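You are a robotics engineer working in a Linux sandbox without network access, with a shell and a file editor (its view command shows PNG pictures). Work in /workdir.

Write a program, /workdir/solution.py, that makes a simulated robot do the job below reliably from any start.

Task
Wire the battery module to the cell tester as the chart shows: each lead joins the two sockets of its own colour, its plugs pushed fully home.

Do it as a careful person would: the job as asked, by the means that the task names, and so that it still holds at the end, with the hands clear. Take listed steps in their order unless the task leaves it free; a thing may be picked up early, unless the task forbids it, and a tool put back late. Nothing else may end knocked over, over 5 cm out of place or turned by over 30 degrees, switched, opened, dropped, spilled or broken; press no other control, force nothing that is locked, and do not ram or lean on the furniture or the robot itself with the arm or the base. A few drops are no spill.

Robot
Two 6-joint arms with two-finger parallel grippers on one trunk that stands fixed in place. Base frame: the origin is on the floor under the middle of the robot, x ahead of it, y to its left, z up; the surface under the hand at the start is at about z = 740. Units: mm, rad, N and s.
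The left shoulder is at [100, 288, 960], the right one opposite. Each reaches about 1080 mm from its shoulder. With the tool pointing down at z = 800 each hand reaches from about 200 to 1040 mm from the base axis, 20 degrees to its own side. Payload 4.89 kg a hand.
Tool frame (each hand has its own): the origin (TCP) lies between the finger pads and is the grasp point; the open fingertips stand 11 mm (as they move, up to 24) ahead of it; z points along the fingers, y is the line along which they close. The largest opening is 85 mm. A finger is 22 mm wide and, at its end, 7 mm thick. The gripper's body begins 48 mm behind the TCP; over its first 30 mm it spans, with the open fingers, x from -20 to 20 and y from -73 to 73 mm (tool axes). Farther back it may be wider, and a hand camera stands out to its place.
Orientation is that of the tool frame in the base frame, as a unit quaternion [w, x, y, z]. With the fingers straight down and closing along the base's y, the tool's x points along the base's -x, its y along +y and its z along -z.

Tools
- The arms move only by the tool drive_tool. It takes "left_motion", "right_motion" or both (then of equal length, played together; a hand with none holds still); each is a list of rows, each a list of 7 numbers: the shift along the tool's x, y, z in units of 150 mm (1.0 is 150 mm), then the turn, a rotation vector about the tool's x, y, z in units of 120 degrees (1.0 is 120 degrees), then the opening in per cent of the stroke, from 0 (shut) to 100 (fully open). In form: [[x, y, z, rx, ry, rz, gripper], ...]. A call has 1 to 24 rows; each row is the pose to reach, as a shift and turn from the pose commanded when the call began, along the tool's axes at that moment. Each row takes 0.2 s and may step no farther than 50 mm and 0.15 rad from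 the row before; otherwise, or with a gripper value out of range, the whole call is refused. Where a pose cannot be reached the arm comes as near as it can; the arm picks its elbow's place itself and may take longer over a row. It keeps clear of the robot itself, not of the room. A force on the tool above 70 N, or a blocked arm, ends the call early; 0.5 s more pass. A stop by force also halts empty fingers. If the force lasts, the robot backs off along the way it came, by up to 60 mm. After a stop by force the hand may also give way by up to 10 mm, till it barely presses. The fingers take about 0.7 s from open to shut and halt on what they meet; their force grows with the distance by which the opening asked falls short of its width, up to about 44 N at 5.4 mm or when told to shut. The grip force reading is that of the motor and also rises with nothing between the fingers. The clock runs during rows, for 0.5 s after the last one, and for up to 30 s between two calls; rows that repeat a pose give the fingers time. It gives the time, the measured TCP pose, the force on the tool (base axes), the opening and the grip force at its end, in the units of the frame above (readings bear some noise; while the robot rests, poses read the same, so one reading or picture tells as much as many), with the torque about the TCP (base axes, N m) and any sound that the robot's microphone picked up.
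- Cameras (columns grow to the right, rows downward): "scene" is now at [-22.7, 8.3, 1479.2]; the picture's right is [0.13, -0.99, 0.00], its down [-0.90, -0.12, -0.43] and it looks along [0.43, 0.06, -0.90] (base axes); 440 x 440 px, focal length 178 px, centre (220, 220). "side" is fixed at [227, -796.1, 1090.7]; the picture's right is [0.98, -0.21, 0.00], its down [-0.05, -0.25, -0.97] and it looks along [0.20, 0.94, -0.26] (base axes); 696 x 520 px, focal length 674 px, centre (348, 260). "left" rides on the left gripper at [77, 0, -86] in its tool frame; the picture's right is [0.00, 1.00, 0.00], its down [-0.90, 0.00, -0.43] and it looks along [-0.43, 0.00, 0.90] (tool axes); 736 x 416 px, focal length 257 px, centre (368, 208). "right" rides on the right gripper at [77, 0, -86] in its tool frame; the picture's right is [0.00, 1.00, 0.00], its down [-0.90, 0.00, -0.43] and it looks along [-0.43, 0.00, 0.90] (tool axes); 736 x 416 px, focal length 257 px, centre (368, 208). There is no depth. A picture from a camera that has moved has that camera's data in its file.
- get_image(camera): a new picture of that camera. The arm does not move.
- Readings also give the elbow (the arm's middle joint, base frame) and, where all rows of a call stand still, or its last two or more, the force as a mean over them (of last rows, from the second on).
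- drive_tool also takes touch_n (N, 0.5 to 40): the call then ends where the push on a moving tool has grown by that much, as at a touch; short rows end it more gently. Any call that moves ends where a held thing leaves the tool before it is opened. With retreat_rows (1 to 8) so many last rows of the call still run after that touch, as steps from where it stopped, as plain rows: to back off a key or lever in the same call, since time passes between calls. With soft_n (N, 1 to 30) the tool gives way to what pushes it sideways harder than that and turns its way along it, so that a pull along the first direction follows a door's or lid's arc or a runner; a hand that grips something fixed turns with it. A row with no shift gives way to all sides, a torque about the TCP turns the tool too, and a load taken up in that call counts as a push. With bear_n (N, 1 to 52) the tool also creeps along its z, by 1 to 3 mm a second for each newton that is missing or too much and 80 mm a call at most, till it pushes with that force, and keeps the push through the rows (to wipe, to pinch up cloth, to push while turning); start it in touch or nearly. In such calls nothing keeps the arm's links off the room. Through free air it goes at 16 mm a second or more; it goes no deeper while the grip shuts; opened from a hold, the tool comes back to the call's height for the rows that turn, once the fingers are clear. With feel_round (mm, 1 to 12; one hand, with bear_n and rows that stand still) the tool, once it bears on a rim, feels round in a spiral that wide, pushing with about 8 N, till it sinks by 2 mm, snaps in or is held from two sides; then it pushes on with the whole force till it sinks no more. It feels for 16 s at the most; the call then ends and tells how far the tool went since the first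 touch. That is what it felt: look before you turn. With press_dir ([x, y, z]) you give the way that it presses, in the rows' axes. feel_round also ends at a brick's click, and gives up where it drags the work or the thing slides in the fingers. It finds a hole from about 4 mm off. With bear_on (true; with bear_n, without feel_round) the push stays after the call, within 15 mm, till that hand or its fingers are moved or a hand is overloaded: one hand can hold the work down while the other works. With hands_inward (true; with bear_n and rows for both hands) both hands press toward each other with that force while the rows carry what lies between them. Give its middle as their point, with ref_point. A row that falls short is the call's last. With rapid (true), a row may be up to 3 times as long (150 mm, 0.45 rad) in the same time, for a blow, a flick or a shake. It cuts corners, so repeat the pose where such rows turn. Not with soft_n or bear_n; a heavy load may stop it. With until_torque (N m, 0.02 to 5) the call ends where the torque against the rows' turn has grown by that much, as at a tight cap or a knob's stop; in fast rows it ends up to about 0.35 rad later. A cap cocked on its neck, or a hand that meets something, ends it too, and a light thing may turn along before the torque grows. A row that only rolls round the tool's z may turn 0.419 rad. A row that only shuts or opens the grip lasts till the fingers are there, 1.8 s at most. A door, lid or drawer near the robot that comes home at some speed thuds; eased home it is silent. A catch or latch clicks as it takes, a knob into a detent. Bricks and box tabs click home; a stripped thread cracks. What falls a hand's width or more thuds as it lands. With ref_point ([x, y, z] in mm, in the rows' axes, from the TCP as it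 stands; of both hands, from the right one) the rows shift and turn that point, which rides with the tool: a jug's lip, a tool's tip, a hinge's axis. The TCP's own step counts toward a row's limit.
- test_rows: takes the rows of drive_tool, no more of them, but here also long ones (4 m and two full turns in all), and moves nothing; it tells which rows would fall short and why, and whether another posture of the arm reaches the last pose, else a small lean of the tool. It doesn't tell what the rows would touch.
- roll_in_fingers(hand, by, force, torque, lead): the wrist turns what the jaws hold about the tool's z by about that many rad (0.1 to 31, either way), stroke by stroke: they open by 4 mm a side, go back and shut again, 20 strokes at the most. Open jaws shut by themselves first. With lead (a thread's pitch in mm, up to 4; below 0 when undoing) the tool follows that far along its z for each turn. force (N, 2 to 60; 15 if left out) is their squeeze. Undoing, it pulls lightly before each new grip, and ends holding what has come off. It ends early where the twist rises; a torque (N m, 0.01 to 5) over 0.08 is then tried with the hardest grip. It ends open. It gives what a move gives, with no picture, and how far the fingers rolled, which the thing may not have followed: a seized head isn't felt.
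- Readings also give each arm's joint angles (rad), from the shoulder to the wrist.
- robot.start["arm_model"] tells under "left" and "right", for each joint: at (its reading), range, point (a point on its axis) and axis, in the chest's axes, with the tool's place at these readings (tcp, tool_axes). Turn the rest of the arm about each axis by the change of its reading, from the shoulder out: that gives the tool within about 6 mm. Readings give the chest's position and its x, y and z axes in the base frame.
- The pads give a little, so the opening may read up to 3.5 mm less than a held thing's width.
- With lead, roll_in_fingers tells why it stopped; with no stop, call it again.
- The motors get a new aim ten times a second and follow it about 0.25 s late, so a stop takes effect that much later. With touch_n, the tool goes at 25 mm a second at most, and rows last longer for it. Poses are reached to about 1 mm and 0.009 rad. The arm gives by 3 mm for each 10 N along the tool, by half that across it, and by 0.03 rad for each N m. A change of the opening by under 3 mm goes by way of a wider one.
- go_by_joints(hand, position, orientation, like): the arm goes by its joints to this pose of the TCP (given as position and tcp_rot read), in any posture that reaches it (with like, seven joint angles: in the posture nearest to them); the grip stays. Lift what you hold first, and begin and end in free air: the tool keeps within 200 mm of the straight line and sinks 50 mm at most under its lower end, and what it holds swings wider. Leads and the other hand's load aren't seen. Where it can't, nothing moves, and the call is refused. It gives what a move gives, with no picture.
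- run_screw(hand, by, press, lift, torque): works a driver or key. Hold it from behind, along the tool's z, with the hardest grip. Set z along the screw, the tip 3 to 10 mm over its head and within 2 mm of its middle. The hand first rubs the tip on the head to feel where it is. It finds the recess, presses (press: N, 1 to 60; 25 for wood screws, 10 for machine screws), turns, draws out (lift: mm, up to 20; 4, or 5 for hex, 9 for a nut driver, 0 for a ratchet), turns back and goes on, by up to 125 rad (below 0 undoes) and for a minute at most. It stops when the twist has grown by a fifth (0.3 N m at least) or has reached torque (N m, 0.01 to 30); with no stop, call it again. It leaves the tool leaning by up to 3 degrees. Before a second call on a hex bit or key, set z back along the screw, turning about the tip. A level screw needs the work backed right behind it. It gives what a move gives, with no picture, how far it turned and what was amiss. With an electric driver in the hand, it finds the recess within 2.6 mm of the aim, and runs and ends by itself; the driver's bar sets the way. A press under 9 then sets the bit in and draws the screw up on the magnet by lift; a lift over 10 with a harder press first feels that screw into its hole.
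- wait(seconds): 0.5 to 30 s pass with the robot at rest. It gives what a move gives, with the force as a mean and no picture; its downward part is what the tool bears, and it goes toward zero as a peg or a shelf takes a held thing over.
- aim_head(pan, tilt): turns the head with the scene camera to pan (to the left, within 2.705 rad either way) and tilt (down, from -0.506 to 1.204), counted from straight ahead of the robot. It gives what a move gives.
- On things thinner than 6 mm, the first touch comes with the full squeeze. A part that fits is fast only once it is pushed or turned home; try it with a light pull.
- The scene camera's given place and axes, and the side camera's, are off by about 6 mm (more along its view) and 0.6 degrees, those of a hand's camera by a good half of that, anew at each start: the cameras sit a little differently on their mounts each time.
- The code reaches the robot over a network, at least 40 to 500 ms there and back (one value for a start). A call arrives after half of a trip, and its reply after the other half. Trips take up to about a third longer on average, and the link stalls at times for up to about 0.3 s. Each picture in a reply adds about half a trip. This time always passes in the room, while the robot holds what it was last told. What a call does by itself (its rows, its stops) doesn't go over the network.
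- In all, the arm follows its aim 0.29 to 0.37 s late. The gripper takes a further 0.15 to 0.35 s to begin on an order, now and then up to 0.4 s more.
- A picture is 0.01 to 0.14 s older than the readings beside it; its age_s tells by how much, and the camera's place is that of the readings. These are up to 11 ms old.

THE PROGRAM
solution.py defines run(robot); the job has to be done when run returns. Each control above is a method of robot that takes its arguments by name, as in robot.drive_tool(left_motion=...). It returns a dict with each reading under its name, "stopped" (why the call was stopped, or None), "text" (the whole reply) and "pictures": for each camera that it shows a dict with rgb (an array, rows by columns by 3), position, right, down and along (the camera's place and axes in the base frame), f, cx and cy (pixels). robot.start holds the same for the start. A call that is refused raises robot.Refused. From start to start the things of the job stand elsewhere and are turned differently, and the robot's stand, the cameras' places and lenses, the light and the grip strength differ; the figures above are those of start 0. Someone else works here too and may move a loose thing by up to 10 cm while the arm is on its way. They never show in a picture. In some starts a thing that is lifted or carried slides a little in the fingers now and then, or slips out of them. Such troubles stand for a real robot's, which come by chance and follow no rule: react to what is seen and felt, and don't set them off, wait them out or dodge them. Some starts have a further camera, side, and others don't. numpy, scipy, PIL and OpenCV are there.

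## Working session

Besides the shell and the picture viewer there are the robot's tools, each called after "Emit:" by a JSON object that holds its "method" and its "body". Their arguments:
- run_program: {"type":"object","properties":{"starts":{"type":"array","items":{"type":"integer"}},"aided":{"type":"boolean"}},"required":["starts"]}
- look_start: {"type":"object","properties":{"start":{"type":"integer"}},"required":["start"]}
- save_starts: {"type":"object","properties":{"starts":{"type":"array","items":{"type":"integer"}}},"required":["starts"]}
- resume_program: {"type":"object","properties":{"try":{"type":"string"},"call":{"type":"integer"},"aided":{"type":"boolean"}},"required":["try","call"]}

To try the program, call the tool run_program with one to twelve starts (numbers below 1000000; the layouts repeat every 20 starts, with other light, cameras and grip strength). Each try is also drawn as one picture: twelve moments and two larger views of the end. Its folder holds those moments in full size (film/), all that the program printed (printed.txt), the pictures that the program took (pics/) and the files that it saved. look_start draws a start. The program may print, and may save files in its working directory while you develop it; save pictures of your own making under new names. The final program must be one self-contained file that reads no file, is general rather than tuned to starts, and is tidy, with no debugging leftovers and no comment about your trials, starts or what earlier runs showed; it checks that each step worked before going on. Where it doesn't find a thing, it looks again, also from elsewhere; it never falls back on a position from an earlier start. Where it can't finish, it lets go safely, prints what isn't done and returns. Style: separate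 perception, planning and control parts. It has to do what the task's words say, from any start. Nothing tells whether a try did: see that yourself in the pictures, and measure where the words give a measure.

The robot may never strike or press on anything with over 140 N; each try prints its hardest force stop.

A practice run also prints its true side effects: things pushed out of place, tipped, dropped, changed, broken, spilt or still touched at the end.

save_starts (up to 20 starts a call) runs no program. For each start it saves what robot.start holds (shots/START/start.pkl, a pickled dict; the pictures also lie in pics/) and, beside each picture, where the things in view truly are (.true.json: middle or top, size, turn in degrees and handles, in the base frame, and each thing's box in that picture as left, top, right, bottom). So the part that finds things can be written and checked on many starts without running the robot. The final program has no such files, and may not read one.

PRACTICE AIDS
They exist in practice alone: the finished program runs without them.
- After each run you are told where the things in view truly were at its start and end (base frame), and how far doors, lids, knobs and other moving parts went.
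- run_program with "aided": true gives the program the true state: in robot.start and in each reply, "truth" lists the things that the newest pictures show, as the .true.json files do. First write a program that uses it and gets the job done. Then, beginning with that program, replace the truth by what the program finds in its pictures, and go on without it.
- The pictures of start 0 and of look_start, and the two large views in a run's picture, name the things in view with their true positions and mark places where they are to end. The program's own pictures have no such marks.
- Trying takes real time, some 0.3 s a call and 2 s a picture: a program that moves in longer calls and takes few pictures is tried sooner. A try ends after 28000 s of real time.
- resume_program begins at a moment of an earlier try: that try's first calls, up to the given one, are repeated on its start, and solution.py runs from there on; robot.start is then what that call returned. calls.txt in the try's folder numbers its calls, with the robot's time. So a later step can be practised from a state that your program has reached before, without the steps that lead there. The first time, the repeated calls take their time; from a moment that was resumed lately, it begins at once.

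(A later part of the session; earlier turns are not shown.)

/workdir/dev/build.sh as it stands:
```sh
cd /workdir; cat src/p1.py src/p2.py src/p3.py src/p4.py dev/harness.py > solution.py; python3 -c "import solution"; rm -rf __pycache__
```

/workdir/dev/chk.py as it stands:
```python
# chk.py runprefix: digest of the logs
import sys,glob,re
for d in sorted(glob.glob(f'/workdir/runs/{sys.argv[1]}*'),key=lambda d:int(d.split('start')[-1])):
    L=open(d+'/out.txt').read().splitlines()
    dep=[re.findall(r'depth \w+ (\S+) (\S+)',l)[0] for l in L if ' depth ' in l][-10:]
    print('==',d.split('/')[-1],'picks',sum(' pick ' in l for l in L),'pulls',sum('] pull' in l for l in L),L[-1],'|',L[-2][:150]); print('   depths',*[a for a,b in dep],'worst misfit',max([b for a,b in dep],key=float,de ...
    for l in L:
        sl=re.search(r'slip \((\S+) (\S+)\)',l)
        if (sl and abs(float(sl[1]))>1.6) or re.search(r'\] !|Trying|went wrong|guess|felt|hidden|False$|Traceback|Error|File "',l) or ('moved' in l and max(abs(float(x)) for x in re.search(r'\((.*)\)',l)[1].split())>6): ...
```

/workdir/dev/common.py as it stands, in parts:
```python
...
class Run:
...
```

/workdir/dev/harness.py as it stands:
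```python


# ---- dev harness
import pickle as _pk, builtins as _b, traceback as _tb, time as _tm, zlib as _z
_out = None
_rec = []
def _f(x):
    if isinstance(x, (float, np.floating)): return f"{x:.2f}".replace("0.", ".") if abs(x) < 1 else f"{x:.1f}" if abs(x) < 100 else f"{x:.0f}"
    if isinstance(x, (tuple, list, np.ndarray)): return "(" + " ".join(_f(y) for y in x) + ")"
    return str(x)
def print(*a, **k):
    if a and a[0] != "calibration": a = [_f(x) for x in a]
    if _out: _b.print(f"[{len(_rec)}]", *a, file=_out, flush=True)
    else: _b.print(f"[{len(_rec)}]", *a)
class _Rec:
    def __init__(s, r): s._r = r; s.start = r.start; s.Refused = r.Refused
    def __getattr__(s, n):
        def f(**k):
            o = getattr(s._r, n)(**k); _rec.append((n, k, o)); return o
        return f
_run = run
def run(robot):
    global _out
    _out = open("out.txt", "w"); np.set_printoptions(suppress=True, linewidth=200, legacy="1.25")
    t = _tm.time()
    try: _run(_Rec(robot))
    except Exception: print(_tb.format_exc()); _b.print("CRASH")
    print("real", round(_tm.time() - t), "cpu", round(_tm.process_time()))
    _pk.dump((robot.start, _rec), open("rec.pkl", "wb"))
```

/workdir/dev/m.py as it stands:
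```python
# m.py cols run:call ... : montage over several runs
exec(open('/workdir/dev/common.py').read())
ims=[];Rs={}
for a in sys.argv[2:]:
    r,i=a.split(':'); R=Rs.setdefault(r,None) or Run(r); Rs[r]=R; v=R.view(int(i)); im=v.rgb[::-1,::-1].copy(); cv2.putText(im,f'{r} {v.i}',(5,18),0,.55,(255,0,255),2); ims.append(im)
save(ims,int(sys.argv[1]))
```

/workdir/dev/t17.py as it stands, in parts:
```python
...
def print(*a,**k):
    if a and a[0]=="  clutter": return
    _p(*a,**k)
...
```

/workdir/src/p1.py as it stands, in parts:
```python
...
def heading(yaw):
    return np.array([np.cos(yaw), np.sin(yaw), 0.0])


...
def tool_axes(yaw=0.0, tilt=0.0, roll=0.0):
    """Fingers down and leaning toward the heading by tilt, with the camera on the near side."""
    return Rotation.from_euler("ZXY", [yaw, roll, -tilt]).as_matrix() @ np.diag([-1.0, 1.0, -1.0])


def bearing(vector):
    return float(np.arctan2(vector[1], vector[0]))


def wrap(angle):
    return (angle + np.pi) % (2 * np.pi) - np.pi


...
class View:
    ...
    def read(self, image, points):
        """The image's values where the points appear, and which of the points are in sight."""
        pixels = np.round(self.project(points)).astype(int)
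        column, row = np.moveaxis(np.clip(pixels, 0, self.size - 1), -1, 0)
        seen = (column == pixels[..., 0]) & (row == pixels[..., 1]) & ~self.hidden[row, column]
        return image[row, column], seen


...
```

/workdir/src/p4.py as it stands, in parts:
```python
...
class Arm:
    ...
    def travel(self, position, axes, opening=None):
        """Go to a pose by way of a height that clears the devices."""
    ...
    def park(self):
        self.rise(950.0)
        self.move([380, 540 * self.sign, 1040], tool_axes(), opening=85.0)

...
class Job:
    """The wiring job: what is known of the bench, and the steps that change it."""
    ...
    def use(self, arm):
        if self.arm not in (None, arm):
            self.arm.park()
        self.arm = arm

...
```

Emit:
{"method": "run_program", "body": {"starts": [39,56,33,37,29,32,35,51]}}

```text
start 39: the program ran to its end; ended at 912 s after 645 calls; force stops 0; side effects: none; picture: runs/009_start39/film.png
truly, at the start (base frame, mm): black test lead middle [334.0, 95.0, 743.0]; black plug middle [439.0, 169.0, 746.0], turned -83.0 degrees; black plug middle [461.0, 61.0, 746.0], turned -82.0 degrees; blue test lead middle [361.0, 90.0, 742.0]; blue plug middle [488.0, 122.0, 746.0], turned -102.0 degrees; blue plug middle [465.0, 13.0, 746.0], turned -95.0 degrees; red test lead middle [353.0, -72.0, 742.0]; red plug middle [474.0, -24.0, 746.0], turned -94.0 degrees; red plug middle [466.0, -136.0, 746.0], turned -94.0 degrees; green test lead middle [358.0, -215.0, 742.0]; green plug middle [481.0, -173.0, 746.0], turned -96.0 degrees; green plug middle [468.0, -284.0, 746.0], turned -96.0 degrees; yellow test lead middle [327.0, -311.0, 743.0]; yellow plug middle [418.0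, -219.0, 746.0], turned -72.0 degrees; yellow plug middle [458.0, -324.0, 746.0], turned -70.0 degrees; battery module middle [599.0, 32.0, 780.0], turned -89.0 degrees
truly, at the end (base frame, mm): black test lead middle [431.0, -17.0, 761.0]; black plug middle [527.0, 111.0, 785.0], turned -89.0 degrees; black plug middle [532.0, -142.0, 785.0], turned -93.0 degrees; blue test lead middle [439.0, -72.0, 764.0]; blue plug middle [527.0, 71.0, 785.0], turned -89.0 degrees; blue plug middle [528.0, -221.0, 785.0], turned -93.0 degrees; red test lead middle [415.0, -112.0, 763.0]; red plug middle [529.0, -49.0, 785.0], turned -89.0 degrees; red plug middle [529.0, -182.0, 785.0], turned -93.0 degrees; green test lead middle [439.0, -113.0, 763.0]; green plug middle [528.0, 31.0, 785.0], turned -89.0 degrees; green plug middle [525.0, -261.0, 785.0], turned -94.0 degrees; yellow test lead middle [439.0, -153.0, 761.0]; yellow plug middle [528.0, -9.0, 785.0], turned -89.0 degrees; yellow plug middle [523.0, -301.0, 785.0], turned -94.0 degrees; thumb nut middle [473.0, 485.0, 753.0], turned 90.0 degrees

start 56: the program ran to its end; ended at 962 s after 633 calls; force stops 0; side effects: none; picture: runs/009_start56/film.png
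truly, at the start (base frame, mm): black test lead middle [399.0, 267.0, 743.0]; black plug middle [528.0, 259.0, 746.0], turned -119.0 degrees; black plug middle [474.0, 161.0, 746.0], turned -119.0 degrees; blue test lead middle [450.0, 187.0, 742.0]; blue plug middle [578.0, 208.0, 746.0], turned -106.0 degrees; blue plug middle [547.0, 101.0, 746.0], turned -106.0 degrees; red test lead middle [465.0, 3.0, 742.0]; red plug middle [582.0, 61.0, 746.0], turned -89.0 degrees; red plug middle [583.0, -51.0, 746.0], turned -89.0 degrees; green test lead middle [367.0, -115.0, 741.0]; green plug middle [462.0, -26.0, 746.0], turned -72.0 degrees; green plug middle [496.0, -133.0, 746.0], turned -73.0 degrees; yellow test lead middle [395.0, -247.0, 742.0]; yellow plug middle [524.0, -228.0, 746.0], turned -107.0 degrees; yellow plug middle [490.0, -335.0, 746.0], turned -107.0 degrees; cell tester middle [698.0, -120.0, 797.0], turned -88.0 degrees
truly, at the end (base frame, mm): black test lead middle [535.0, 85.0, 760.0]; black plug middle [640.0, 209.0, 785.0], turned -88.0 degrees; black plug middle [625.0, -42.0, 785.0], turned -88.0 degrees; blue test lead middle [546.0, 24.0, 766.0]; blue plug middle [641.0, 169.0, 785.0], turned -88.0 degrees; blue plug middle [627.0, -122.0, 785.0], turned -89.0 degrees; red test lead middle [524.0, -21.0, 763.0]; red plug middle [644.0, 49.0, 785.0], turned -88.0 degrees; red plug middle [626.0, -82.0, 785.0], turned -89.0 degrees; green test lead middle [550.0, -16.0, 760.0]; green plug middle [642.0, 129.0, 785.0], turned -88.0 degrees; green plug middle [628.0, -162.0, 785.0], turned -89.0 degrees; yellow test lead middle [548.0, -55.0, 768.0]; yellow plug middle [643.0, 89.0, 785.0], turned -88.0 degrees; yellow plug middle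 [629.0, -202.0, 785.0], turned -89.0 degrees; green t-shirt middle [481.0, -563.0, 762.0]

start 33: the program ran to its end; ended at 941 s after 622 calls; force stops 0; side effects: none; picture: runs/009_start33/film.png
truly, at the start (base frame, mm): black test lead middle [459.0, 258.0, 743.0]; black plug middle [579.0, 305.0, 746.0], turned -93.0 degrees; black plug middle [573.0, 194.0, 746.0], turned -93.0 degrees; blue test lead middle [431.0, 193.0, 742.0]; blue plug middle [547.0, 253.0, 746.0], turned -88.0 degrees; blue plug middle [551.0, 141.0, 746.0], turned -89.0 degrees; red test lead middle [389.0, 117.0, 743.0]; red plug middle [497.0, 189.0, 746.0], turned -82.0 degrees; red plug middle [513.0, 78.0, 746.0], turned -82.0 degrees; green test lead middle [482.0, -49.0, 742.0]; green plug middle [609.0, -24.0, 746.0], turned -105.0 degrees; green plug middle [581.0, -133.0, 746.0], turned -105.0 degrees; yellow test lead middle [380.0, -184.0, 742.0]; yellow plug middle [510.0, -189.0, 746.0], turned -118.0 degrees; yellow plug middle [458.0, -288.0, 746.0], turned -118.0 degrees; thumb nut middle [573.0, 479.0, 753.0], turned 90.0 degrees
truly, at the end (base frame, mm): black test lead middle [545.0, 132.0, 760.0]; black plug middle [634.0, 268.0, 785.0], turned -90.0 degrees; black plug middle [647.0, 12.0, 785.0], turned -90.0 degrees; blue test lead middle [555.0, 86.0, 764.0]; blue plug middle [634.0, 228.0, 785.0], turned -89.0 degrees; blue plug middle [646.0, -68.0, 785.0], turned -90.0 degrees; red test lead middle [528.0, 36.0, 762.0]; red plug middle [635.0, 108.0, 785.0], turned -90.0 degrees; red plug middle [647.0, -28.0, 785.0], turned -90.0 degrees; green test lead middle [555.0, 38.0, 764.0]; green plug middle [634.0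, 188.0, 785.0], turned -89.0 degrees; green plug middle [647.0, -108.0, 785.0], turned -90.0 degrees; yellow test lead middle [555.0, -2.0, 765.0]; yellow plug middle [635.0, 148.0, 785.0], turned -90.0 degrees; yellow plug middle [647.0, -148.0, 785.0], turned -90.0 degrees; green t-shirt middle [481.0, -513.0, 762.0]

start 37: the program ran to its end; ended at 822 s after 570 calls; force stops 0; side effects: none; picture: runs/009_start37/film.png
truly, at the start (base frame, mm): black test lead middle [339.0, 249.0, 743.0]; black plug middle [439.0, 323.0, 746.0], turned -81.0 degrees; black plug middle [470.0, 213.0, 746.0], turned -83.0 degrees; blue test lead middle [317.0, 225.0, 742.0]; blue plug middle [443.0, 262.0, 746.0], turned -99.0 degrees; blue plug middle [425.0, 151.0, 746.0], turned -99.0 degrees; red test lead middle [307.0, 46.0, 743.0]; red plug middle [419.0, 116.0, 746.0], turned -83.0 degrees; red plug middle [429.0, 4.0, 746.0], turned -84.0 degrees; green test lead middle [275.0, 5.0, 742.0]; green plug middle [400.0, 44.0, 746.0], turned -98.0 degrees; green plug middle [383.0, -67.0, 746.0], turned -98.0 degrees; yellow test lead middle [238.0, -144.0, 737.0]; yellow plug middle [365.0, -114.0, 746.0], turned -108.0 degrees; yellow plug middle [338.0, -226.0, 746.0], turned -95.0 degrees; cell tester middle [618.0, -68.0, 797.0], turned -90.0 degrees
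truly, at the end (base frame, mm): black test lead middle [443.0, 138.0, 760.0]; black plug middle [532.0, 272.0, 785.0], turned -86.0 degrees; black plug middle [547.0, 12.0, 785.0], turned -90.0 degrees; blue test lead middle [455.0, 79.0, 766.0]; blue plug middle [535.0, 232.0, 785.0], turned -86.0 degrees; blue plug middle [547.0, -68.0, 785.0], turned -90.0 degrees; red test lead middle [432.0, 40.0, 763.0]; red plug middle [543.0, 113.0, 785.0], turned -86.0 degrees; red plug middle [547.0, -28.0, 785.0], turned -90.0 degrees; green test lead middle [460.0, 39.0, 760.0]; green plug middle [537.0, 192.0, 785.0], turned -86.0 degrees; green plug middle [547.0, -107.0, 785.0], turned -90.0 degrees; yellow test lead middle [457.0, 0.0, 767.0]; yellow plug middle [540.0, 152.0, 785.0], turned -86.0 degrees; yellow plug middle [547.0, -147.0, 785.0], turned -90.0 degrees; green t-shirt middle [381.0, -513.0, 762.0]

start 29: the program ran to its end; ended at 990 s after 577 calls; force stops 0; side effects: none; picture: runs/009_start29/film.png
truly, at the start (base frame, mm): black test lead middle [390.0, 327.0, 742.0]; black plug middle [507.0, 384.0, 746.0], turned -89.0 degrees; black plug middle [508.0, 272.0, 746.0], turned -89.0 degrees; blue test lead middle [331.0, 172.0, 742.0]; blue plug middle [452.0, 220.0, 746.0], turned -94.0 degrees; blue plug middle [445.0, 108.0, 746.0], turned -94.0 degrees; red test lead middle [324.0, 17.0, 743.0]; red plug middle [444.0, 67.0, 746.0], turned -93.0 degrees; red plug middle [439.0, -45.0, 746.0], turned -93.0 degrees; green test lead middle [307.0, -64.0, 742.0]; green plug middle [421.0, -1.0, 746.0], turned -86.0 degrees; green plug middle [428.0, -113.0, 746.0], turned -86.0 degrees; yellow test lead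 middle [280.0, -265.0, 742.0]; yellow plug middle [398.0, -212.0, 746.0], turned -91.0 degrees; yellow plug middle [396.0, -324.0, 746.0], turned -91.0 degrees; cell tester middle [608.0, -120.0, 797.0], turned -91.0 degrees
truly, at the end (base frame, mm): black test lead middle [438.0, 87.0, 761.0]; black plug middle [532.0, 213.0, 785.0], turned -91.0 degrees; black plug middle [540.0, -38.0, 785.0], turned -91.0 degrees; blue test lead middle [448.0, 28.0, 762.0]; blue plug middle [531.0, 173.0, 785.0], turned -91.0 degrees; blue plug middle [538.0, -118.0, 785.0], turned -92.0 degrees; red test lead middle [421.0, -16.0, 762.0]; red plug middle [529.0, 53.0, 785.0], turned -91.0 degrees; red plug middle [539.0, -78.0, 785.0], turned -91.0 degrees; green test lead middle [449.0, -12.0, 760.0]; green plug middle [531.0, 133.0, 785.0], turned -91.0 degrees; green plug middle [537.0, -158.0, 785.0], turned -92.0 degrees; yellow test lead middle [447.0, -52.0, 763.0]; yellow plug middle [530.0, 93.0, 785.0], turned -91.0 degrees; yellow plug middle [536.0, -198.0, 785.0], turned -91.0 degrees; green t-shirt middle [381.0, -563.0, 762.0]

start 32: the program ran to its end; ended at 805 s after 581 calls; force stops 0; side effects: none; picture: runs/009_start32/film.png
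truly, at the start (base frame, mm): black test lead middle [322.0, 174.0, 742.0]; black plug middle [441.0, 227.0, 746.0], turned -92.0 degrees; black plug middle [438.0, 115.0, 746.0], turned -91.0 degrees; blue test lead middle [393.0, 52.0, 743.0]; blue plug middle [526.0, 54.0, 746.0], turned -118.0 degrees; blue plug middle [473.0, -45.0, 746.0], turned -118.0 degrees; red test lead middle [362.0, -43.0, 742.0]; red plug middle [480.0, 10.0, 746.0], turned -91.0 degrees; red plug middle [478.0, -102.0, 746.0], turned -91.0 degrees; green test lead middle [433.0, -144.0, 744.0]; green plug middle [553.0, -117.0, 746.0], turned -100.0 degrees; green plug middle [534.0, -228.0, 746.0], turned -100.0 degrees; yellow test lead middle [427.0, -247.0, 742.0]; yellow plug middle [536.0, -175.0, 746.0], turned -82.0 degrees; yellow plug middle [551.0, -286.0, 746.0], turned -82.0 degrees; cell tester middle [668.0, -168.0, 797.0], turned -90.0 degrees
truly, at the end (base frame, mm): black test lead middle [499.0, 37.0, 761.0]; black plug middle [597.0, 162.0, 785.0], turned -90.0 degrees; black plug middle [597.0, -88.0, 785.0], turned -90.0 degrees; blue test lead middle [512.0, -24.0, 760.0]; blue plug middle [597.0, 122.0, 785.0], turned -90.0 degrees; blue plug middle [597.0, -168.0, 785.0], turned -90.0 degrees; red test lead middle [484.0, -61.0, 762.0]; red plug middle [597.0, 3.0, 785.0], turned -90.0 degrees; red plug middle [597.0, -128.0, 785.0], turned -90.0 degrees; green test lead middle [513.0, -59.0, 763.0]; green plug middle [597.0, 82.0, 785.0], turned -90.0 degrees; green plug middle [597.0, -208.0, 785.0], turned -90.0 degrees; yellow test lead middle [511.0, -102.0, 762.0]; yellow plug middle [597.0, 42.0, 785.0], turned -90.0 degrees; yellow plug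 middle [597.0, -248.0, 785.0], turned -90.0 degrees; green t-shirt middle [431.0, -613.0, 762.0]

start 35: the program ran to its end; ended at 459 s after 269 calls; force stops 0; side effects: none; picture: runs/009_start35/film.png
truly, at the start (base frame, mm): black test lead middle [264.0, 208.0, 741.0]; black plug middle [382.0, 265.0, 746.0], turned -90.0 degrees; black plug middle [380.0, 152.0, 746.0], turned -89.0 degrees; blue test lead middle [349.0, 163.0, 742.0]; blue plug middle [467.0, 217.0, 746.0], turned -91.0 degrees; blue plug middle [465.0, 105.0, 746.0], turned -91.0 degrees; red test lead middle [298.0, 16.0, 743.0]; red plug middle [416.0, 74.0, 746.0], turned -91.0 degrees; red plug middle [415.0, -38.0, 746.0], turned -91.0 degrees; green test lead middle [298.0, -39.0, 742.0]; green plug middle [419.0, 9.0, 746.0], turned -93.0 degrees; green plug middle [411.0, -103.0, 746.0], turned -95.0 degrees; yellow test lead middle [349.0, -203.0, 742.0]; yellow plug middle [464.0, -142.0, 746.0], turned -87.0 degrees; yellow plug middle [469.0, -253.0, 746.0], turned -87.0 degrees; cell tester middle [601.0, -126.0, 797.0], turned -93.0 degrees
truly, at the end (base frame, mm): black test lead middle [424.0, 81.0, 765.0]; black plug middle [513.0, 212.0, 785.0], turned -88.0 degrees; black plug middle [534.0, -42.0, 785.0], turned -93.0 degrees; blue test lead middle [322.0, 247.0, 743.0]; blue plug middle [401.0, 232.0, 746.0], turned -143.0 degrees; blue plug middle [431.0, 136.0, 746.0], turned -128.0 degrees; red test lead middle [309.0, 7.0, 743.0]; red plug middle [417.0, 74.0, 746.0], turned -86.0 degrees; red plug middle [436.0, -49.0, 746.0], turned -92.0 degrees; green test lead middle [435.0, -17.0, 761.0]; green plug middle [515.0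, 132.0, 785.0], turned -89.0 degrees; green plug middle [527.0, -162.0, 785.0], turned -93.0 degrees; yellow test lead middle [349.0, -203.0, 742.0]; yellow plug middle [464.0, -142.0, 746.0], turned -87.0 degrees; yellow plug middle [469.0, -253.0, 746.0], turned -87.0 degrees; hold-down bar middle [363.0, 507.0, 747.0], turned -90.0 degrees

start 51: the program ran to its end; ended at 969 s after 625 calls; force stops 0; side effects: none; picture: runs/009_start51/film.png
truly, at the start (base frame, mm): black test lead middle [382.0, 117.0, 742.0]; black plug middle [493.0, 184.0, 746.0], turned -84.0 degrees; black plug middle [504.0, 72.0, 746.0], turned -84.0 degrees; blue test lead middle [438.0, -67.0, 743.0]; blue plug middle [544.0, 10.0, 746.0], turned -80.0 degrees; blue plug middle [564.0, -100.0, 746.0], turned -79.0 degrees; red test lead middle [479.0, -108.0, 742.0]; red plug middle [587.0, -34.0, 746.0], turned -81.0 degrees; red plug middle [604.0, -145.0, 746.0], turned -81.0 degrees; green test lead middle [440.0, -230.0, 742.0]; green plug middle [561.0, -181.0, 746.0], turned -93.0 degrees; green plug middle [554.0, -293.0, 746.0], turned -93.0 degrees; yellow test lead middle [487.0, -302.0, 743.0]; yellow plug middle [601.0, -240.0, 746.0], turned -87.0 degrees; yellow plug middle [607.0, -352.0, 746.0], turned -87.0 degrees; thumb nut middle [573.0, 329.0, 753.0], turned 90.0 degrees
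truly, at the end (base frame, mm): black test lead middle [542.0, -17.0, 761.0]; black plug middle [635.0, 108.0, 785.0], turned -90.0 degrees; black plug middle [647.0, -138.0, 785.0], turned -90.0 degrees; blue test lead middle [554.0, -77.0, 761.0]; blue plug middle [635.0, 68.0, 785.0], turned -90.0 degrees; blue plug middle [647.0, -218.0, 785.0], turned -90.0 degrees; red test lead middle [529.0, -122.0, 763.0]; red plug middle [635.0, -52.0, 785.0], turned -90.0 degrees; red plug middle [647.0, -178.0, 785.0], turned -90.0 degrees; green test lead middle [553.0, -117.0, 764.0]; green plug middle [635.0, 28.0, 785.0], turned -90.0 degrees; green plug middle [647.0, -258.0, 785.0], turned -90.0 degrees; yellow test lead middle [554.0, -157.0, 761.0]; yellow plug middle [635.0, -12.0, 785.0], turned -90.0 degrees; yellow plug middle [647.0, -298.0, 785.0], turned -90.0 degrees; green t-shirt middle [481.0, -663.0, 762.0]
```

```bash
cd /workdir; python3 dev/chk.py 009 | cut -c1-220; tail -25 runs/009_start35/out.txt | cut -c1-250
```

```text
== 009_start29 picks 12 pulls 5 [577] real 875 cpu 65 | [577] All five leads are wired.
   depths 19.9 19.4 17.4 20.3 17.8 19.0 18.0 17.1 18.5 17.8 worst misfit .10
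   [493]   panel hidden 27.0
== 009_start32 picks 11 pulls 5 [581] real 811 cpu 70 | [581] All five leads are wired.
   depths 18.7 17.1 17.5 17.7 18.1 18.6 16.9 18.0 18.4 18.1 worst misfit .05
   [319]   felt (17.9 -1.2 1.5) (-1.7 -.10 -.60)
== 009_start33 picks 10 pulls 8 [622] real 891 cpu 77 | [622] All five leads are wired.
   depths 19.0 17.5 16.9 17.2 17.5 18.6 16.9 16.8 17.5 17.5 worst misfit .06
   [368]   panel hidden 27.0
   [458] A step went wrong: stopped in row 16 (left hand): the force on the tool changed by as much as was asked; the commanded pose now lies on the row's line, as far along
   [479] A step went wrong: stopped in row 7 (left hand): the force on the tool changed by as much as was asked; the commanded pose now lies on the row's line, as far along 
   [501] A step went wrong: stopped in row 6 (left hand): the force on the tool changed by as much as was asked; the commanded pose now lies on the row's line, as far along 
== 009_start35 picks 4 pulls 2 [269] real 419 cpu 42 | [269] Not done: the wiring was given up: the pose is out of reach; the hand isn't clear: the pose is out of reach
   depths 17.4 17.8 18.8 19.7 worst misfit .04
   [194]   slip (1.9 -.38) .01
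   [248] A step went wrong: the pose is out of reach
== 009_start37 picks 12 pulls 5 [570] real 829 cpu 70 | [570] All five leads are wired.
   depths 19.9 17.6 17.3 17.6 18.2 19.8 17.1 17.5 17.9 18.0 worst misfit .06
== 009_start39 picks 11 pulls 8 [645] real 893 cpu 76 | [645] All five leads are wired.
   depths 18.9 17.3 17.9 17.9 18.0 18.6 16.4 17.6 18.1 16.9 worst misfit .05
   [348]   guess (438 -12.4 756 .11)
   [357]   guess (372 -22.8 747 -.54)
   [408] pick black (399 7.1) -.06 .03 free (-1.9 -.11 2.5) .15 .04 False
   [603]   slip (-1.9 .52) .04
== 009_start51 picks 13 pulls 7 [625] real 883 cpu 77 | [625] All five leads are wired.
   depths 19.3 17.6 17.3 17.7 17.9 19.1 16.9 17.0 17.5 17.7 worst misfit .06
   [289]   guess (449 -353 741 -2.0)
== 009_start56 picks 13 pulls 7 [633] real 939 cpu 73 | [633] All five leads are wired.
   depths 19.1 17.2 17.8 18.0 18.3 20.1 16.8 18.1 18.6 18.2 worst misfit .05
[147] ends black (376 151 745 -.00 -.00 .04) (377 265 745 .01 -.00 .04)
[151] pick black (376 151) .01 .03 free (.68 -.12 -.85) .01 .03 True
[154]   grip 12.0 (.33 -.06 -.18)
[158]   panel (-1.3 .96) .01
[161]   slip (-.30 -.35) .01
[164]   enter (5.3 -.37 .14) (-1.5 -1.0 -1.3)
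[165]   push 19.3 (-17.7 1.6 2.9)
[170]   depth black 18.8 .04
[180] ends black (368 250 744 1.3 -.03 .03)
[184] pick black (367 248) 1.3 .06 free (.49 1.7 -2.3) -.00 .05 True
[187]   grip 12.1 (.05 -.12 .62)
[191]   panel (.46 .07) .00
[194]   slip (1.9 -.38) .01
[196]   enter (5.0 -.00 .06) (-3.6 -1.0 .80)
[197]   push 19.2 (-19.0 .80 5.0)
[202]   depth black 19.7 .03
[212] ends blue (464 216 746 .09 .04 .03) (464 103 744 .24 -.03 .08)
[212] pull (464 216 746) 6.3 True (404 210 742 .16 14.0 314 210 .00) 4
[220]   cable 2.8 (-.22 -.62 1.1)
[235] ends blue (376 220 745 .16 .00 .02) (464 104 744 .20 -.01 .07)
[235] pull (464 104 744) -68.2 True (277 87.9 742 -.38 14.0 277 283 .00) 4
[245]   cable 2.9 (.30 -.08 1.2)
[248] A step went wrong: the pose is out of reach
[269] Not done: the wiring was given up: the pose is out of reach; the hand isn't clear: the pose is out of reach
[269] real 419 cpu 42
```

```bash
cd /workdir; cat > dev/calls.py <<'E'
# calls.py run a b : pose, joints and force per call
exec(open('/workdir/dev/common.py').read())
R=Run(sys.argv[1])
for i in range(int(sys.argv[2]),int(sys.argv[3])+1):
    n,k,o=R.rec[i-1]
    if n=='get_image': print(i,'pic'); continue
    side='left' if 'left_motion' in k else 'right' if 'right_motion' in k else None
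    if not side: print(i,n); continue
    q=o[side+'_tcp_rot']; A=Rotation.from_quat(list(q[1:])+[q[0]]).as_matrix(); last=np.array(k[side+'_motion'][-1])
    print(i,side,len(k[side+'_motion']),(last[:3]*150).round(),(last[3:6]*120).round(),'->',np.round(o[side+'_position']),'yaw %.2f z'%wrap(bearing(A[:,1])-np.pi/2),A[:,2].round(2),'F',np.round(o[side+'_force'],1),'gap',round(o[side+'_finger_gap'],1),'J',np.round(o[side+'_joint angles'],2),(o['stopped'] or '')[:30])
E
python3 dev/calls.py 009_start35 236 269; python3 - <<'E'
exec(open('/workdir/dev/common.py').read())
R=Run('009_start35'); print(R.rec[247][2]['text']); print(R.start['arm_model']['left'])
E
```

```text
236 left 1 [ -8.   0. -43.] [0. 0. 0.] -> [296. 178. 950.] yaw 0.00 z [ 0.18  0.   -0.98] F [ 0.2 -0.7 -1.5] gap 84.9 J [ 0.45 -0.41  0.    2.45  2.2   1.65  0.44] 
237 left 9 [-98. 362. -74.] [ 0. 10. -0.] -> [ 381.  540. 1041.] yaw -0.00 z [ 0.   -0.01 -1.  ] F [-0.8 -0.2  0.6] gap 84.9 J [-0.77 -0.41  0.    2.15  1.74  1.56 -0.77] 
238 right 15 [103. 628. 135.] [ 0. -0. 22.] -> [276.  89. 903.] yaw -0.38 z [-0. -0. -1.] F [-0.1 -0.2 -1.2] gap 14.8 J [0.92 0.27 0.   1.9  2.17 1.57 1.3 ] 
239 right 4 [-1. -0. 65.] [-0. -0.  0.] -> [277.  87. 839.] yaw -0.38 z [-0.01  0.   -1.  ] F [-0.2  0.   0.5] gap 14.8 J [0.92 0.37 0.   1.97 2.34 1.57 1.3 ] 
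240 wait
241 pic
242 right 6 [ 0.  0. 68.] [-0. -0.  0.] -> [278.  87. 771.] yaw -0.39 z [ 0. -0. -1.] F [-0.7  0.2 -0.4] gap 14.8 J [0.92 0.51 0.   2.01 2.52 1.57 1.31] 
243 right 4 [1. 0. 8.] [-0.  0. -0.] -> [277.  88. 764.] yaw -0.39 z [ 0. -0. -1.] F [-0.2  0.1  0.3] gap 14.8 J [0.92 0.52 0.   2.01 2.53 1.57 1.31] stopped in row 4 (right hand):
244 right 1 [-0. -0. -0.] [0. 0. 0.] -> [277.  88. 764.] yaw -0.39 z [ 0. -0. -1.] F [-0.2  0.  -0.5] gap 14.8 J [0.92 0.52 0.   2.01 2.53 1.57 1.31] 
245 right 2 [0. 0. 0.] [0. 0. 0.] -> [277.  88. 764.] yaw -0.39 z [ 0. -0. -1.] F [-0.2  0.2  0.5] gap 2.9 J [0.92 0.52 0.   2.01 2.53 1.57 1.31] 
246 right 3 [ -0.  -0. -14.] [0. 0. 0.] -> [277.  88. 778.] yaw -0.39 z [ 0. -0. -1.] F [0.2 0.4 0.6] gap 2.9 J [0.92 0.49 0.   2.   2.5  1.57 1.31] 
247 right 24 [ 44. 108.  -0.] [-0.  0. -0.] -> [276. 205. 779.] yaw -0.38 z [-0.  0. -1.] F [-0.2 -0.2 -0.3] gap 2.9 J [1.03 0.67 0.   1.66 2.34 1.57 1.41] 
248 right 16 [29. 72. -0.] [-0.  0. -0.] -> [276. 247. 779.] yaw -0.38 z [-0.  0. -1.] F [-0.8 -0.2 -0.9] gap 2.9 J [1.06 0.74 0.   1.52 2.27 1.57 1.44] 
249 right 2 [0. 0. 0.] [0. 0. 0.] -> [276. 247. 779.] yaw -0.38 z [-0.  0. -1.] F [0.4 0.5 0.9] gap 19.7 J [1.06 0.74 0.   1.52 2.27 1.57 1.44] 
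250 right 9 [  0.   0. -71.] [0. 0. 0.] -> [276. 247. 779.] yaw -0.38 z [-0.  0. -1.] F [-0.3  0.3  0.7] gap 19.7 J [1.06 0.74 0.   1.52 2.27 1.57 1.44] 
251 right 1 [-0.  0. -0.] [0. 0. 0.] -> [276. 247. 779.] yaw -0.38 z [-0.  0. -1.] F [ 0.1  0.2 -0.1] gap 19.7 J [1.06 0.74 0.   1.52 2.27 1.57 1.44] 
252 right 5 [13. 11.  0.] [0. 0. 0.] -> [276. 247. 779.] yaw -0.38 z [-0.  0. -1.] F [ 0.1 -0.4  0.6] gap 29.7 J [1.06 0.74 0.   1.52 2.27 1.57 1.44] 
253 right 9 [  0.   0. -71.] [0. 0. 0.] -> [276. 247. 779.] yaw -0.38 z [-0.  0. -1.] F [-0.1 -1.2 -0.1] gap 29.7 J [1.06 0.74 0.   1.52 2.27 1.57 1.44] 
254 right 1 [0. 0. 0.] [0. 0. 0.] -> [276. 247. 779.] yaw -0.38 z [-0.  0. -1.] F [0.5 0.3 0.9] gap 29.7 J [1.06 0.74 0.   1.52 2.27 1.57 1.44] 
255 right 8 [ -4. -31.  -0.] [0. 0. 0.] -> [268. 218. 779.] yaw -0.38 z [-0.  0. -1.] F [-0.6 -0.7  0.3] gap 29.7 J [1.05 0.69 0.   1.63 2.33 1.57 1.43] 
256 right 9 [  0.   0. -71.] [0. 0. 0.] -> [268. 218. 798.] yaw -0.38 z [-0.  0. -1.] F [ 0.1  0.8 -0.3] gap 29.7 J [1.05 0.66 0.   1.62 2.29 1.57 1.43] 
257 right 4 [-0. -0. 19.] [0. 0. 0.] -> [268. 218. 779.] yaw -0.38 z [-0.  0. -1.] F [-0.7  0.2  0.4] gap 29.7 J [1.05 0.69 0.   1.63 2.32 1.57 1.43] 
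258 right 5 [13. 11.  0.] [0. 0. 0.] -> [260. 233. 778.] yaw -0.38 z [-0.  0. -1.] F [-0.7  0.3 -1. ] gap 29.7 J [1.08 0.71 0.   1.59 2.3  1.57 1.45] 
259 right 9 [  0.   0. -71.] [0. 0. 0.] -> [260. 233. 781.] yaw -0.38 z [-0.  0. -1.] F [ 0.8  0.2 -0.1] gap 29.7 J [1.08 0.71 0.   1.59 2.3  1.57 1.45] 
260 right 9 [  0.   0. -69.] [0. 0. 0.] -> [260. 233. 781.] yaw -0.38 z [-0.  0. -1.] F [-0.1 -0.1  0. ] gap 29.7 J [1.08 0.71 0.   1.59 2.3  1.57 1.45] 
261 right 1 [ 0.  0. -0.] [0. 0. 0.] -> [260. 233. 781.] yaw -0.38 z [-0.  0. -1.] F [ 0.3 -0.2 -0.5] gap 29.7 J [1.08 0.71 0.   1.59 2.3  1.57 1.45] 
262 right 5 [13. 11.  0.] [0. 0. 0.] -> [260. 233. 781.] yaw -0.38 z [-0.  0. -1.] F [0.4 0.3 0.2] gap 29.7 J [1.08 0.71 0.   1.59 2.3  1.57 1.45] 
263 right 9 [  0.   0. -69.] [0. 0. 0.] -> [260. 233. 781.] yaw -0.38 z [-0.  0. -1.] F [0.5 0.7 0.3] gap 29.7 J [1.08 0.71 0.   1.59 2.3  1.57 1.45] 
264 right 1 [0. 0. 0.] [0. 0. 0.] -> [260. 233. 781.] yaw -0.38 z [-0.  0. -1.] F [0.3 0.  0.6] gap 29.7 J [1.08 0.71 0.   1.59 2.3  1.57 1.45] 
265 right 8 [ -4. -31.  -0.] [0. 0. 0.] -> [251. 204. 782.] yaw -0.38 z [-0.  0. -1.] F [ 1.2 -0.7 -0.3] gap 29.7 J [1.06 0.65 0.   1.7  2.35 1.57 1.44] 
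266 right 9 [  0.   0. -69.] [0. 0. 0.] -> [252. 203. 813.] yaw -0.38 z [-0.  0. -1.] F [ 0.6 -0.3  0.4] gap 29.7 J [1.06 0.6  0.   1.68 2.28 1.57 1.44] 
267 right 6 [ 0. -0. 32.] [0. 0. 0.] -> [252. 203. 781.] yaw -0.38 z [-0.  0. -1.] F [-0.3 -0.7 -0.1] gap 29.7 J [1.06 0.65 0.   1.7  2.35 1.57 1.44] 
268 right 5 [13. 11.  0.] [0. 0. 0.] -> [244. 218. 781.] yaw -0.38 z [-0.  0. -1.] F [ 0.5  0.  -0.1] gap 29.7 J [1.09 0.67 0.   1.66 2.33 1.57 1.47] 
269 right 9 [  0.   0. -69.] [0. 0. 0.] -> [244. 218. 791.] yaw -0.38 z [-0.  0. -1.] F [ 1.2 -0.3  0.4] gap 29.7 J [1.09 0.66 0.   1.65 2.31 1.57 1.47] 
time_s: 426.0
left_position: [381.4, 539.7, 1039.8]
left_tcp_rot: [0.001, 0.001, 1.0, -0.001]
left_force: [-0.6, 0.6, -0.7]
left_ft_torque: [0.01, 0.01, 0.01]
left_finger_gap: 84.9
left_finger_force: 0.0
left_joint angles: [-0.759, -0.414, 0.0, 2.155, 1.744, 1.569, -0.761]
left_elbow: [-59.0, 298.6, 1350.6]
right_position: [276.0, 247.4, 778.9]
right_tcp_rot: [-0.001, 0.188, 0.982, 0.001]
right_force: [-0.8, -0.2, -0.9]
right_ft_torque: [0.02, 0.04, -0.01]
right_finger_gap: 2.9
right_finger_force: 39.8
right_joint angles: [1.065, 0.744, 0.0, 1.525, 2.271, 1.569, 1.443]
right_elbow: [192.1, -164.2, 1275.8]
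right hand out of reach, approached as far as the arm can: row 10 (row 10: the arm would meet the other arm; short by 6.0 mm and 0.0 rad)
right joints allow a turn about the tool's z of: [0.175, -4.363]
chest position: [-0.1, 0.1, 960.0]
chest axes: [[1.0, 0.0, 0.0], [0.0, 1.0, 0.0], [0.0, 0.0, 1.0]]
head pan, tilt: [0.08, 1.126]
{'at': [-0.09826, 0.00559, 0.0, 1.68197, 1.68756, 1.5708, -0.09826], 'range': [[-2.96706, 2.96706], [-1.65806, 1.95477], [0.0, 0.0], [0.03491, 2.86234], [-1.15192, 4.76475], [-2.96706, 2.96706], [-3.05433, 3.05433]], 'point': [[60.0, 420.0, 0.0], [73.5, 282.7, 0.0], [73.5, 282.7, 0.0], [63.0, 413.3, 425.0], [450.5, 451.5, 379.4], [463.0, 325.1, 379.4], [562.5, 334.9, 279.4]], 'axis': [[0.0, 0.0, -1.0], [-0.0981, 0.9952, 0.0], [0.0, 0.0, 0.0], [-0.0981, 0.9952, 0.0], [0.0981, -0.9952, 0.0], [0.9952, 0.0981, 0.0], [0.0, 0.0, 1.0]], 'slides': [False, False, False, False, False, False, False], 'tcp': [562.5, 334.9, 137.3], 'tool_axes': [[-1.0, 0.0, 0.0], [0.0, 1.0, 0.0], [0.0, 0.0, -1.0]]}
```

```bash
cd /workdir; sed -n '/^\[43/,/^\[54/p' runs/009_start33/out.txt | cut -c1-200; python3 dev/m.py 2 009_start33:447 009_start33:470 009_start33:492 009_start33:514
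```

```text
[434]   cable 2.4 (.31 -.01 1.5)
[449] ends red (460 19.3 745 -.11 -.02 .04) (537 197 752 1.5 -.15 .05)
[449] pull (537 197 752) -12.9 True (473 134 768 .01 14.0 398 134 .00) 4
[456]   cable 1.9 (.59 .03 .23)
[458] A step went wrong: stopped in row 16 (left hand): the force on the tool changed by as much as was asked; the commanded pose now lies on the row's line, as far along as the tool got
[470] ends red (461 17.9 745 -.17 -.00 .04) (535 141 747 .02 -.06 .04)
[470] pull (535 141 747) -21.4 True (485 141 749 -.07 14.0 420 178 .00) 4
[477]   cable 2.4 (-.24 .03 .29)
[479] A step went wrong: stopped in row 7 (left hand): the force on the tool changed by as much as was asked; the commanded pose now lies on the row's line, as far along as the tool got
[491] ends red (461 18.3 745 -.17 -.01 .04) (531 141 755 -.18 .11 .05)
[491] pull (531 141 755) -19.2 True (472 151 746 -.12 14.0 400 131 .00) 4
[499]   cable 2.9 (.04 .66 1.5)
[501] A step went wrong: stopped in row 6 (left hand): the force on the tool changed by as much as was asked; the commanded pose now lies on the row's line, as far along as the tool got
[513] ends red (462 18.1 745 -.22 -.01 .04) (511 142 751 -.09 -.09 .04)
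[513] pull (511 142 751) 4.7 True (458 147 753 -.17 14.0 415 158 .00) 4
[520]   cable 2.1 (-.09 -.39 -.29)
[535] ends red (462 18.9 745 -.29 -.01 .04) (467 150 744 -.16 -.04 .04)
[539] pick red (462 19.0) -.30 .03 free (-.17 -.01 .39) -.01 .04 True
[542]   grip 12.1 (.70 .32 .27)
```

View /workdir/dev/a.png

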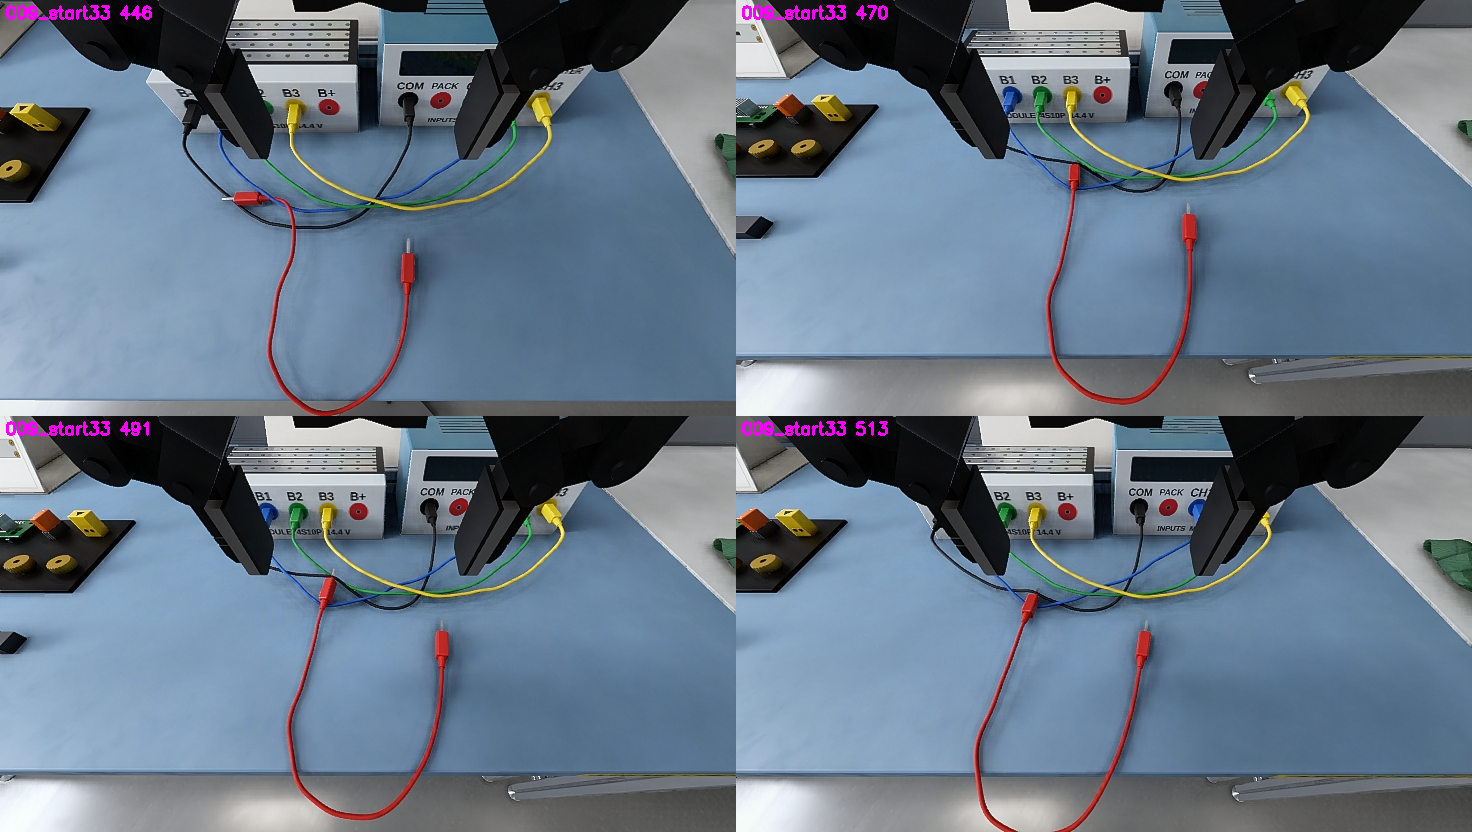

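```bash
cd /workdir; python3 - <<'E'
exec(open('/workdir/dev/common.py').read())
R=Run('008_start12'); print([l for l in R.rec[340][2]['text'].splitlines() if 'reach' in l])
E
cat src/p1.py src/p2.py src/p3.py src/p4.py > solution.py; cat >> solution.py <<'E'

def run(robot):
    import re
    job = Job(robot)
    for a in job.arms: a.park()
    out = open("out.txt", "w")
    for arm in job.arms:
        job.use(arm)
        arm.travel([450, 100, 905], tool_axes(), 20.0)
        for z, yaw, tilt in ((764,0,0),(764,0,12),(764,1.3,12),(764,-1.3,12),(764,1.3,0),(764,-1.3,0),(840,0,0),(840,1.3,12),(840,-1.3,12),(907,0,0),(907,0,10),(950,0,0)):
            res=[]
            for ang in (0,-20,-40,-60):
                A = tool_axes(yaw, np.radians(tilt)); rows=[]
                ds = np.arange(420,180,-10)
                for d in ds:
                    p = np.array([60,420,z]) + d*heading(np.radians(ang))
                    rows.append([*(arm.aim_axes.T@(p-arm.aim)/150), *(Rotation.from_matrix(arm.aim_axes.T@A).as_rotvec()/np.radians(120)), 20])
                t = robot.test_rows(**{arm.side+"_motion": np.array(rows).tolist()})["text"]
                m = re.search(r"row (\d+)", t)
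                res.append(int(ds[min(int(m[1])-1,23)]) if m else None)
                if ang==-20: last=t
            print(arm.side, z, yaw, tilt, res, last[:170].replace("\n"," | "), file=out, flush=True)
E
```

```text
["right hand out of reach, approached as far as the arm can: row 11 (row 11: the arm would meet the robot's body; short by 7.0 mm and 0.0 rad)"]
```

Emit:
{"method": "resume_program", "body": {"try": "009_start35", "call": 2}}

```text
start 35: the program ran to its end; ended at 51 s after 102 calls; force stops 0; side effects: none; picture: runs/010_start35/film.png
truly, at the start (base frame, mm): black test lead middle [264.0, 208.0, 741.0]; black plug middle [382.0, 265.0, 746.0], turned -90.0 degrees; black plug middle [380.0, 152.0, 746.0], turned -89.0 degrees; blue test lead middle [349.0, 163.0, 742.0]; blue plug middle [467.0, 217.0, 746.0], turned -91.0 degrees; blue plug middle [465.0, 105.0, 746.0], turned -91.0 degrees; red test lead middle [298.0, 16.0, 743.0]; red plug middle [416.0, 74.0, 746.0], turned -91.0 degrees; red plug middle [415.0, -38.0, 746.0], turned -91.0 degrees; green test lead middle [298.0, -39.0, 742.0]; green plug middle [419.0, 9.0, 746.0], turned -93.0 degrees; green plug middle [411.0, -103.0, 746.0], turned -95.0 degrees; yellow test lead middle [349.0, -203.0, 742.0]; yellow plug middle [464.0, -142.0, 746.0], turned -87.0 degrees; yellow plug middle [469.0, -253.0, 746.0], turned -87.0 degrees; cell tester middle [601.0, -126.0, 797.0], turned -93.0 degrees
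truly, at the end (base frame, mm): black test lead middle [264.0, 208.0, 741.0]; black plug middle [382.0, 265.0, 746.0], turned -90.0 degrees; black plug middle [380.0, 152.0, 746.0], turned -89.0 degrees; blue test lead middle [349.0, 163.0, 742.0]; blue plug middle [467.0, 217.0, 746.0], turned -91.0 degrees; blue plug middle [465.0, 105.0, 746.0], turned -91.0 degrees; red test lead middle [298.0, 16.0, 743.0]; red plug middle [416.0, 74.0, 746.0], turned -91.0 degrees; red plug middle [415.0, -38.0, 746.0], turned -91.0 degrees; green test lead middle [298.0, -39.0, 742.0]; green plug middle [419.0, 9.0, 746.0], turned -93.0 degrees; green plug middle [411.0, -103.0, 746.0], turned -95.0 degrees; yellow test lead middle [349.0, -203.0, 742.0]; yellow plug middle [464.0, -142.0, 746.0], turned -87.0 degrees; yellow plug middle [469.0, -253.0, 746.0], turned -87.0 degrees; battery module middle [585.0, 133.0, 780.0], turned -88.0 degrees
```

```bash
cd /workdir; cat runs/010_start35/out.txt; sh dev/build.sh
```

```text
left 764 0 0 [270, 270, 270, 270] left hand would fall short: row 16, 17, 18, 19, 20, 21, 22, 23, 24 (row 16: the arm would meet the robot's body; short by 4.0 mm and 0.0 rad; another posture of the arm r
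left 764 0 12 [320, 320, 310, 300] left hand would fall short: row 11, 12, 13, 14, 15, 16, 17, 18, 19, 20, 21, 22, 23, 24 (row 11: the arm would meet the robot's body; short by 9.0 mm and 0.0 rad; no clear
left 764 1.3 12 [280, 260, 240, 300] left hand would fall short: row 17, 18, 19, 20, 21, 22, 23, 24 (row 17: the arm would meet the robot's body; short by 9.0 mm and 0.0 rad; another posture of the arm reach
left 764 -1.3 12 [280, 290, 310, 320] left hand would fall short: row 14, 15, 16, 17, 18, 19, 20, 21, 22, 23, 24 (row 14: the arm would meet the robot's body; short by 11.0 mm and 0.0 rad; no clear posture re
left 764 1.3 0 [270, 270, 270, 300] left hand would fall short: row 16, 17, 18, 19, 20, 21, 22, 23, 24 (row 16: the arm would meet the robot's body; short by 4.0 mm and 0.0 rad; another posture of the arm r
left 764 -1.3 0 [270, 270, 270, 300] left hand would fall short: row 16, 17, 18, 19, 20, 21, 22, 23, 24 (row 16: the arm would meet the robot's body; short by 4.0 mm and 0.0 rad; another posture of the arm r
left 840 0 0 [230, 230, 230, 230] left hand would fall short: row 20, 21, 22, 23, 24 (row 20: the arm would meet the robot's body; short by 4.0 mm and 0.0 rad; no clear posture reaches the last pose from 
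left 840 1.3 12 [250, 230, 210, 190] left hand would fall short: row 20, 21, 22, 23, 24 (row 20: the arm would meet the robot's body; short by 6.0 mm and 0.0 rad; no clear posture reaches the last pose from 
left 840 -1.3 12 [230, 250, 280, 290] left hand would fall short: row 18, 19, 20, 21, 22, 23, 24 (row 18: the arm would meet the robot's body; short by 11.0 mm and 0.0 rad; no clear posture reaches the last p
left 907 0 0 [None, 200, 210, 210] left hand would fall short: row 23, 24 (row 23: the arm would meet the robot's body; short by 12.0 mm and 0.0 rad; no clear posture reaches the last pose from here; it do
left 907 0 10 [220, 230, 230, 210] left hand would fall short: row 20, 21, 22, 23, 24 (row 20: the arm would meet the robot's body; short by 12.0 mm and 0.0 rad; no clear posture reaches the last pose from
left 950 0 0 [None, None, None, None] every row is in reach
right 764 0 0 [420, 240, 250, 260] right hand would fall short: row 19, 20, 21, 22, 23, 24 (row 19: the arm would meet the other arm; short by 10.0 mm and 0.0 rad; no clear posture reaches the last pose fr
right 764 0 12 [310, 290, 290, 270] right hand would fall short: row 14, 15, 16, 17, 18, 19, 20, 21, 22, 23, 24 (row 14: the arm would meet the other arm; short by 5.0 mm and 0.0 rad; no clear posture reach
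right 764 1.3 12 [260, 230, 230, 310] right hand would fall short: row 20, 21, 22, 23, 24 (row 20: the arm would meet the other arm; short by 11.0 mm and 0.0 rad; no clear posture reaches the last pose from h
right 764 -1.3 12 [420, 270, 280, 310] right hand would fall short: row 16, 17, 18, 19, 20, 21, 22, 23, 24 (row 16: the arm would meet the other arm; short by 10.0 mm and 0.0 rad; no clear posture reaches the 
right 764 1.3 0 [420, 240, 250, 300] right hand would fall short: row 19, 20, 21, 22, 23, 24 (row 19: the arm would meet the other arm; short by 10.0 mm and 0.0 rad; no clear posture reaches the last pose fr
right 764 -1.3 0 [420, 240, 250, 300] right hand would fall short: row 19, 20, 21, 22, 23, 24 (row 19: the arm would meet the other arm; short by 10.0 mm and 0.0 rad; no clear posture reaches the last pose fr
right 840 0 0 [420, 290, 280, 260] right hand would fall short: row 14, 15, 16, 17, 18, 19, 20, 21, 22, 23, 24 (row 14: the arm would meet the other arm; short by 5.0 mm and 0.0 rad; no clear posture reach
right 840 1.3 12 [240, 240, 250, 240] right hand would fall short: row 19, 20, 21, 22, 23, 24 (row 19: the arm would meet the other arm; short by 10.0 mm and 0.0 rad; no clear posture reaches the last pose fr
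right 840 -1.3 12 [420, 240, 270, 310] right hand would fall short: row 19, 20, 21, 22, 23, 24 (row 19: the arm would meet the other arm; short by 8.0 mm and 0.0 rad; no clear posture reaches the last pose fro
right 907 0 0 [420, 270, 290, 280] right hand would fall short: row 16, 17, 18, 19, 20, 21, 22, 23, 24 (row 16: the arm would meet the other arm; short by 9.0 mm and 0.0 rad; no clear posture reaches the l
right 907 0 10 [420, 300, 300, 280] right hand would fall short: row 13, 14, 15, 16, 17, 18, 19, 20, 21, 22, 23, 24 (row 13: the arm would meet the other arm; short by 4.0 mm and 0.0 rad; no clear posture r
right 950 0 0 [420, 250, 280, 280] right hand would fall short: row 18, 19, 20, 21, 22, 23, 24 (row 18: the arm would meet the other arm; short by 9.0 mm and 0.0 rad; no clear posture reaches the last pose
```

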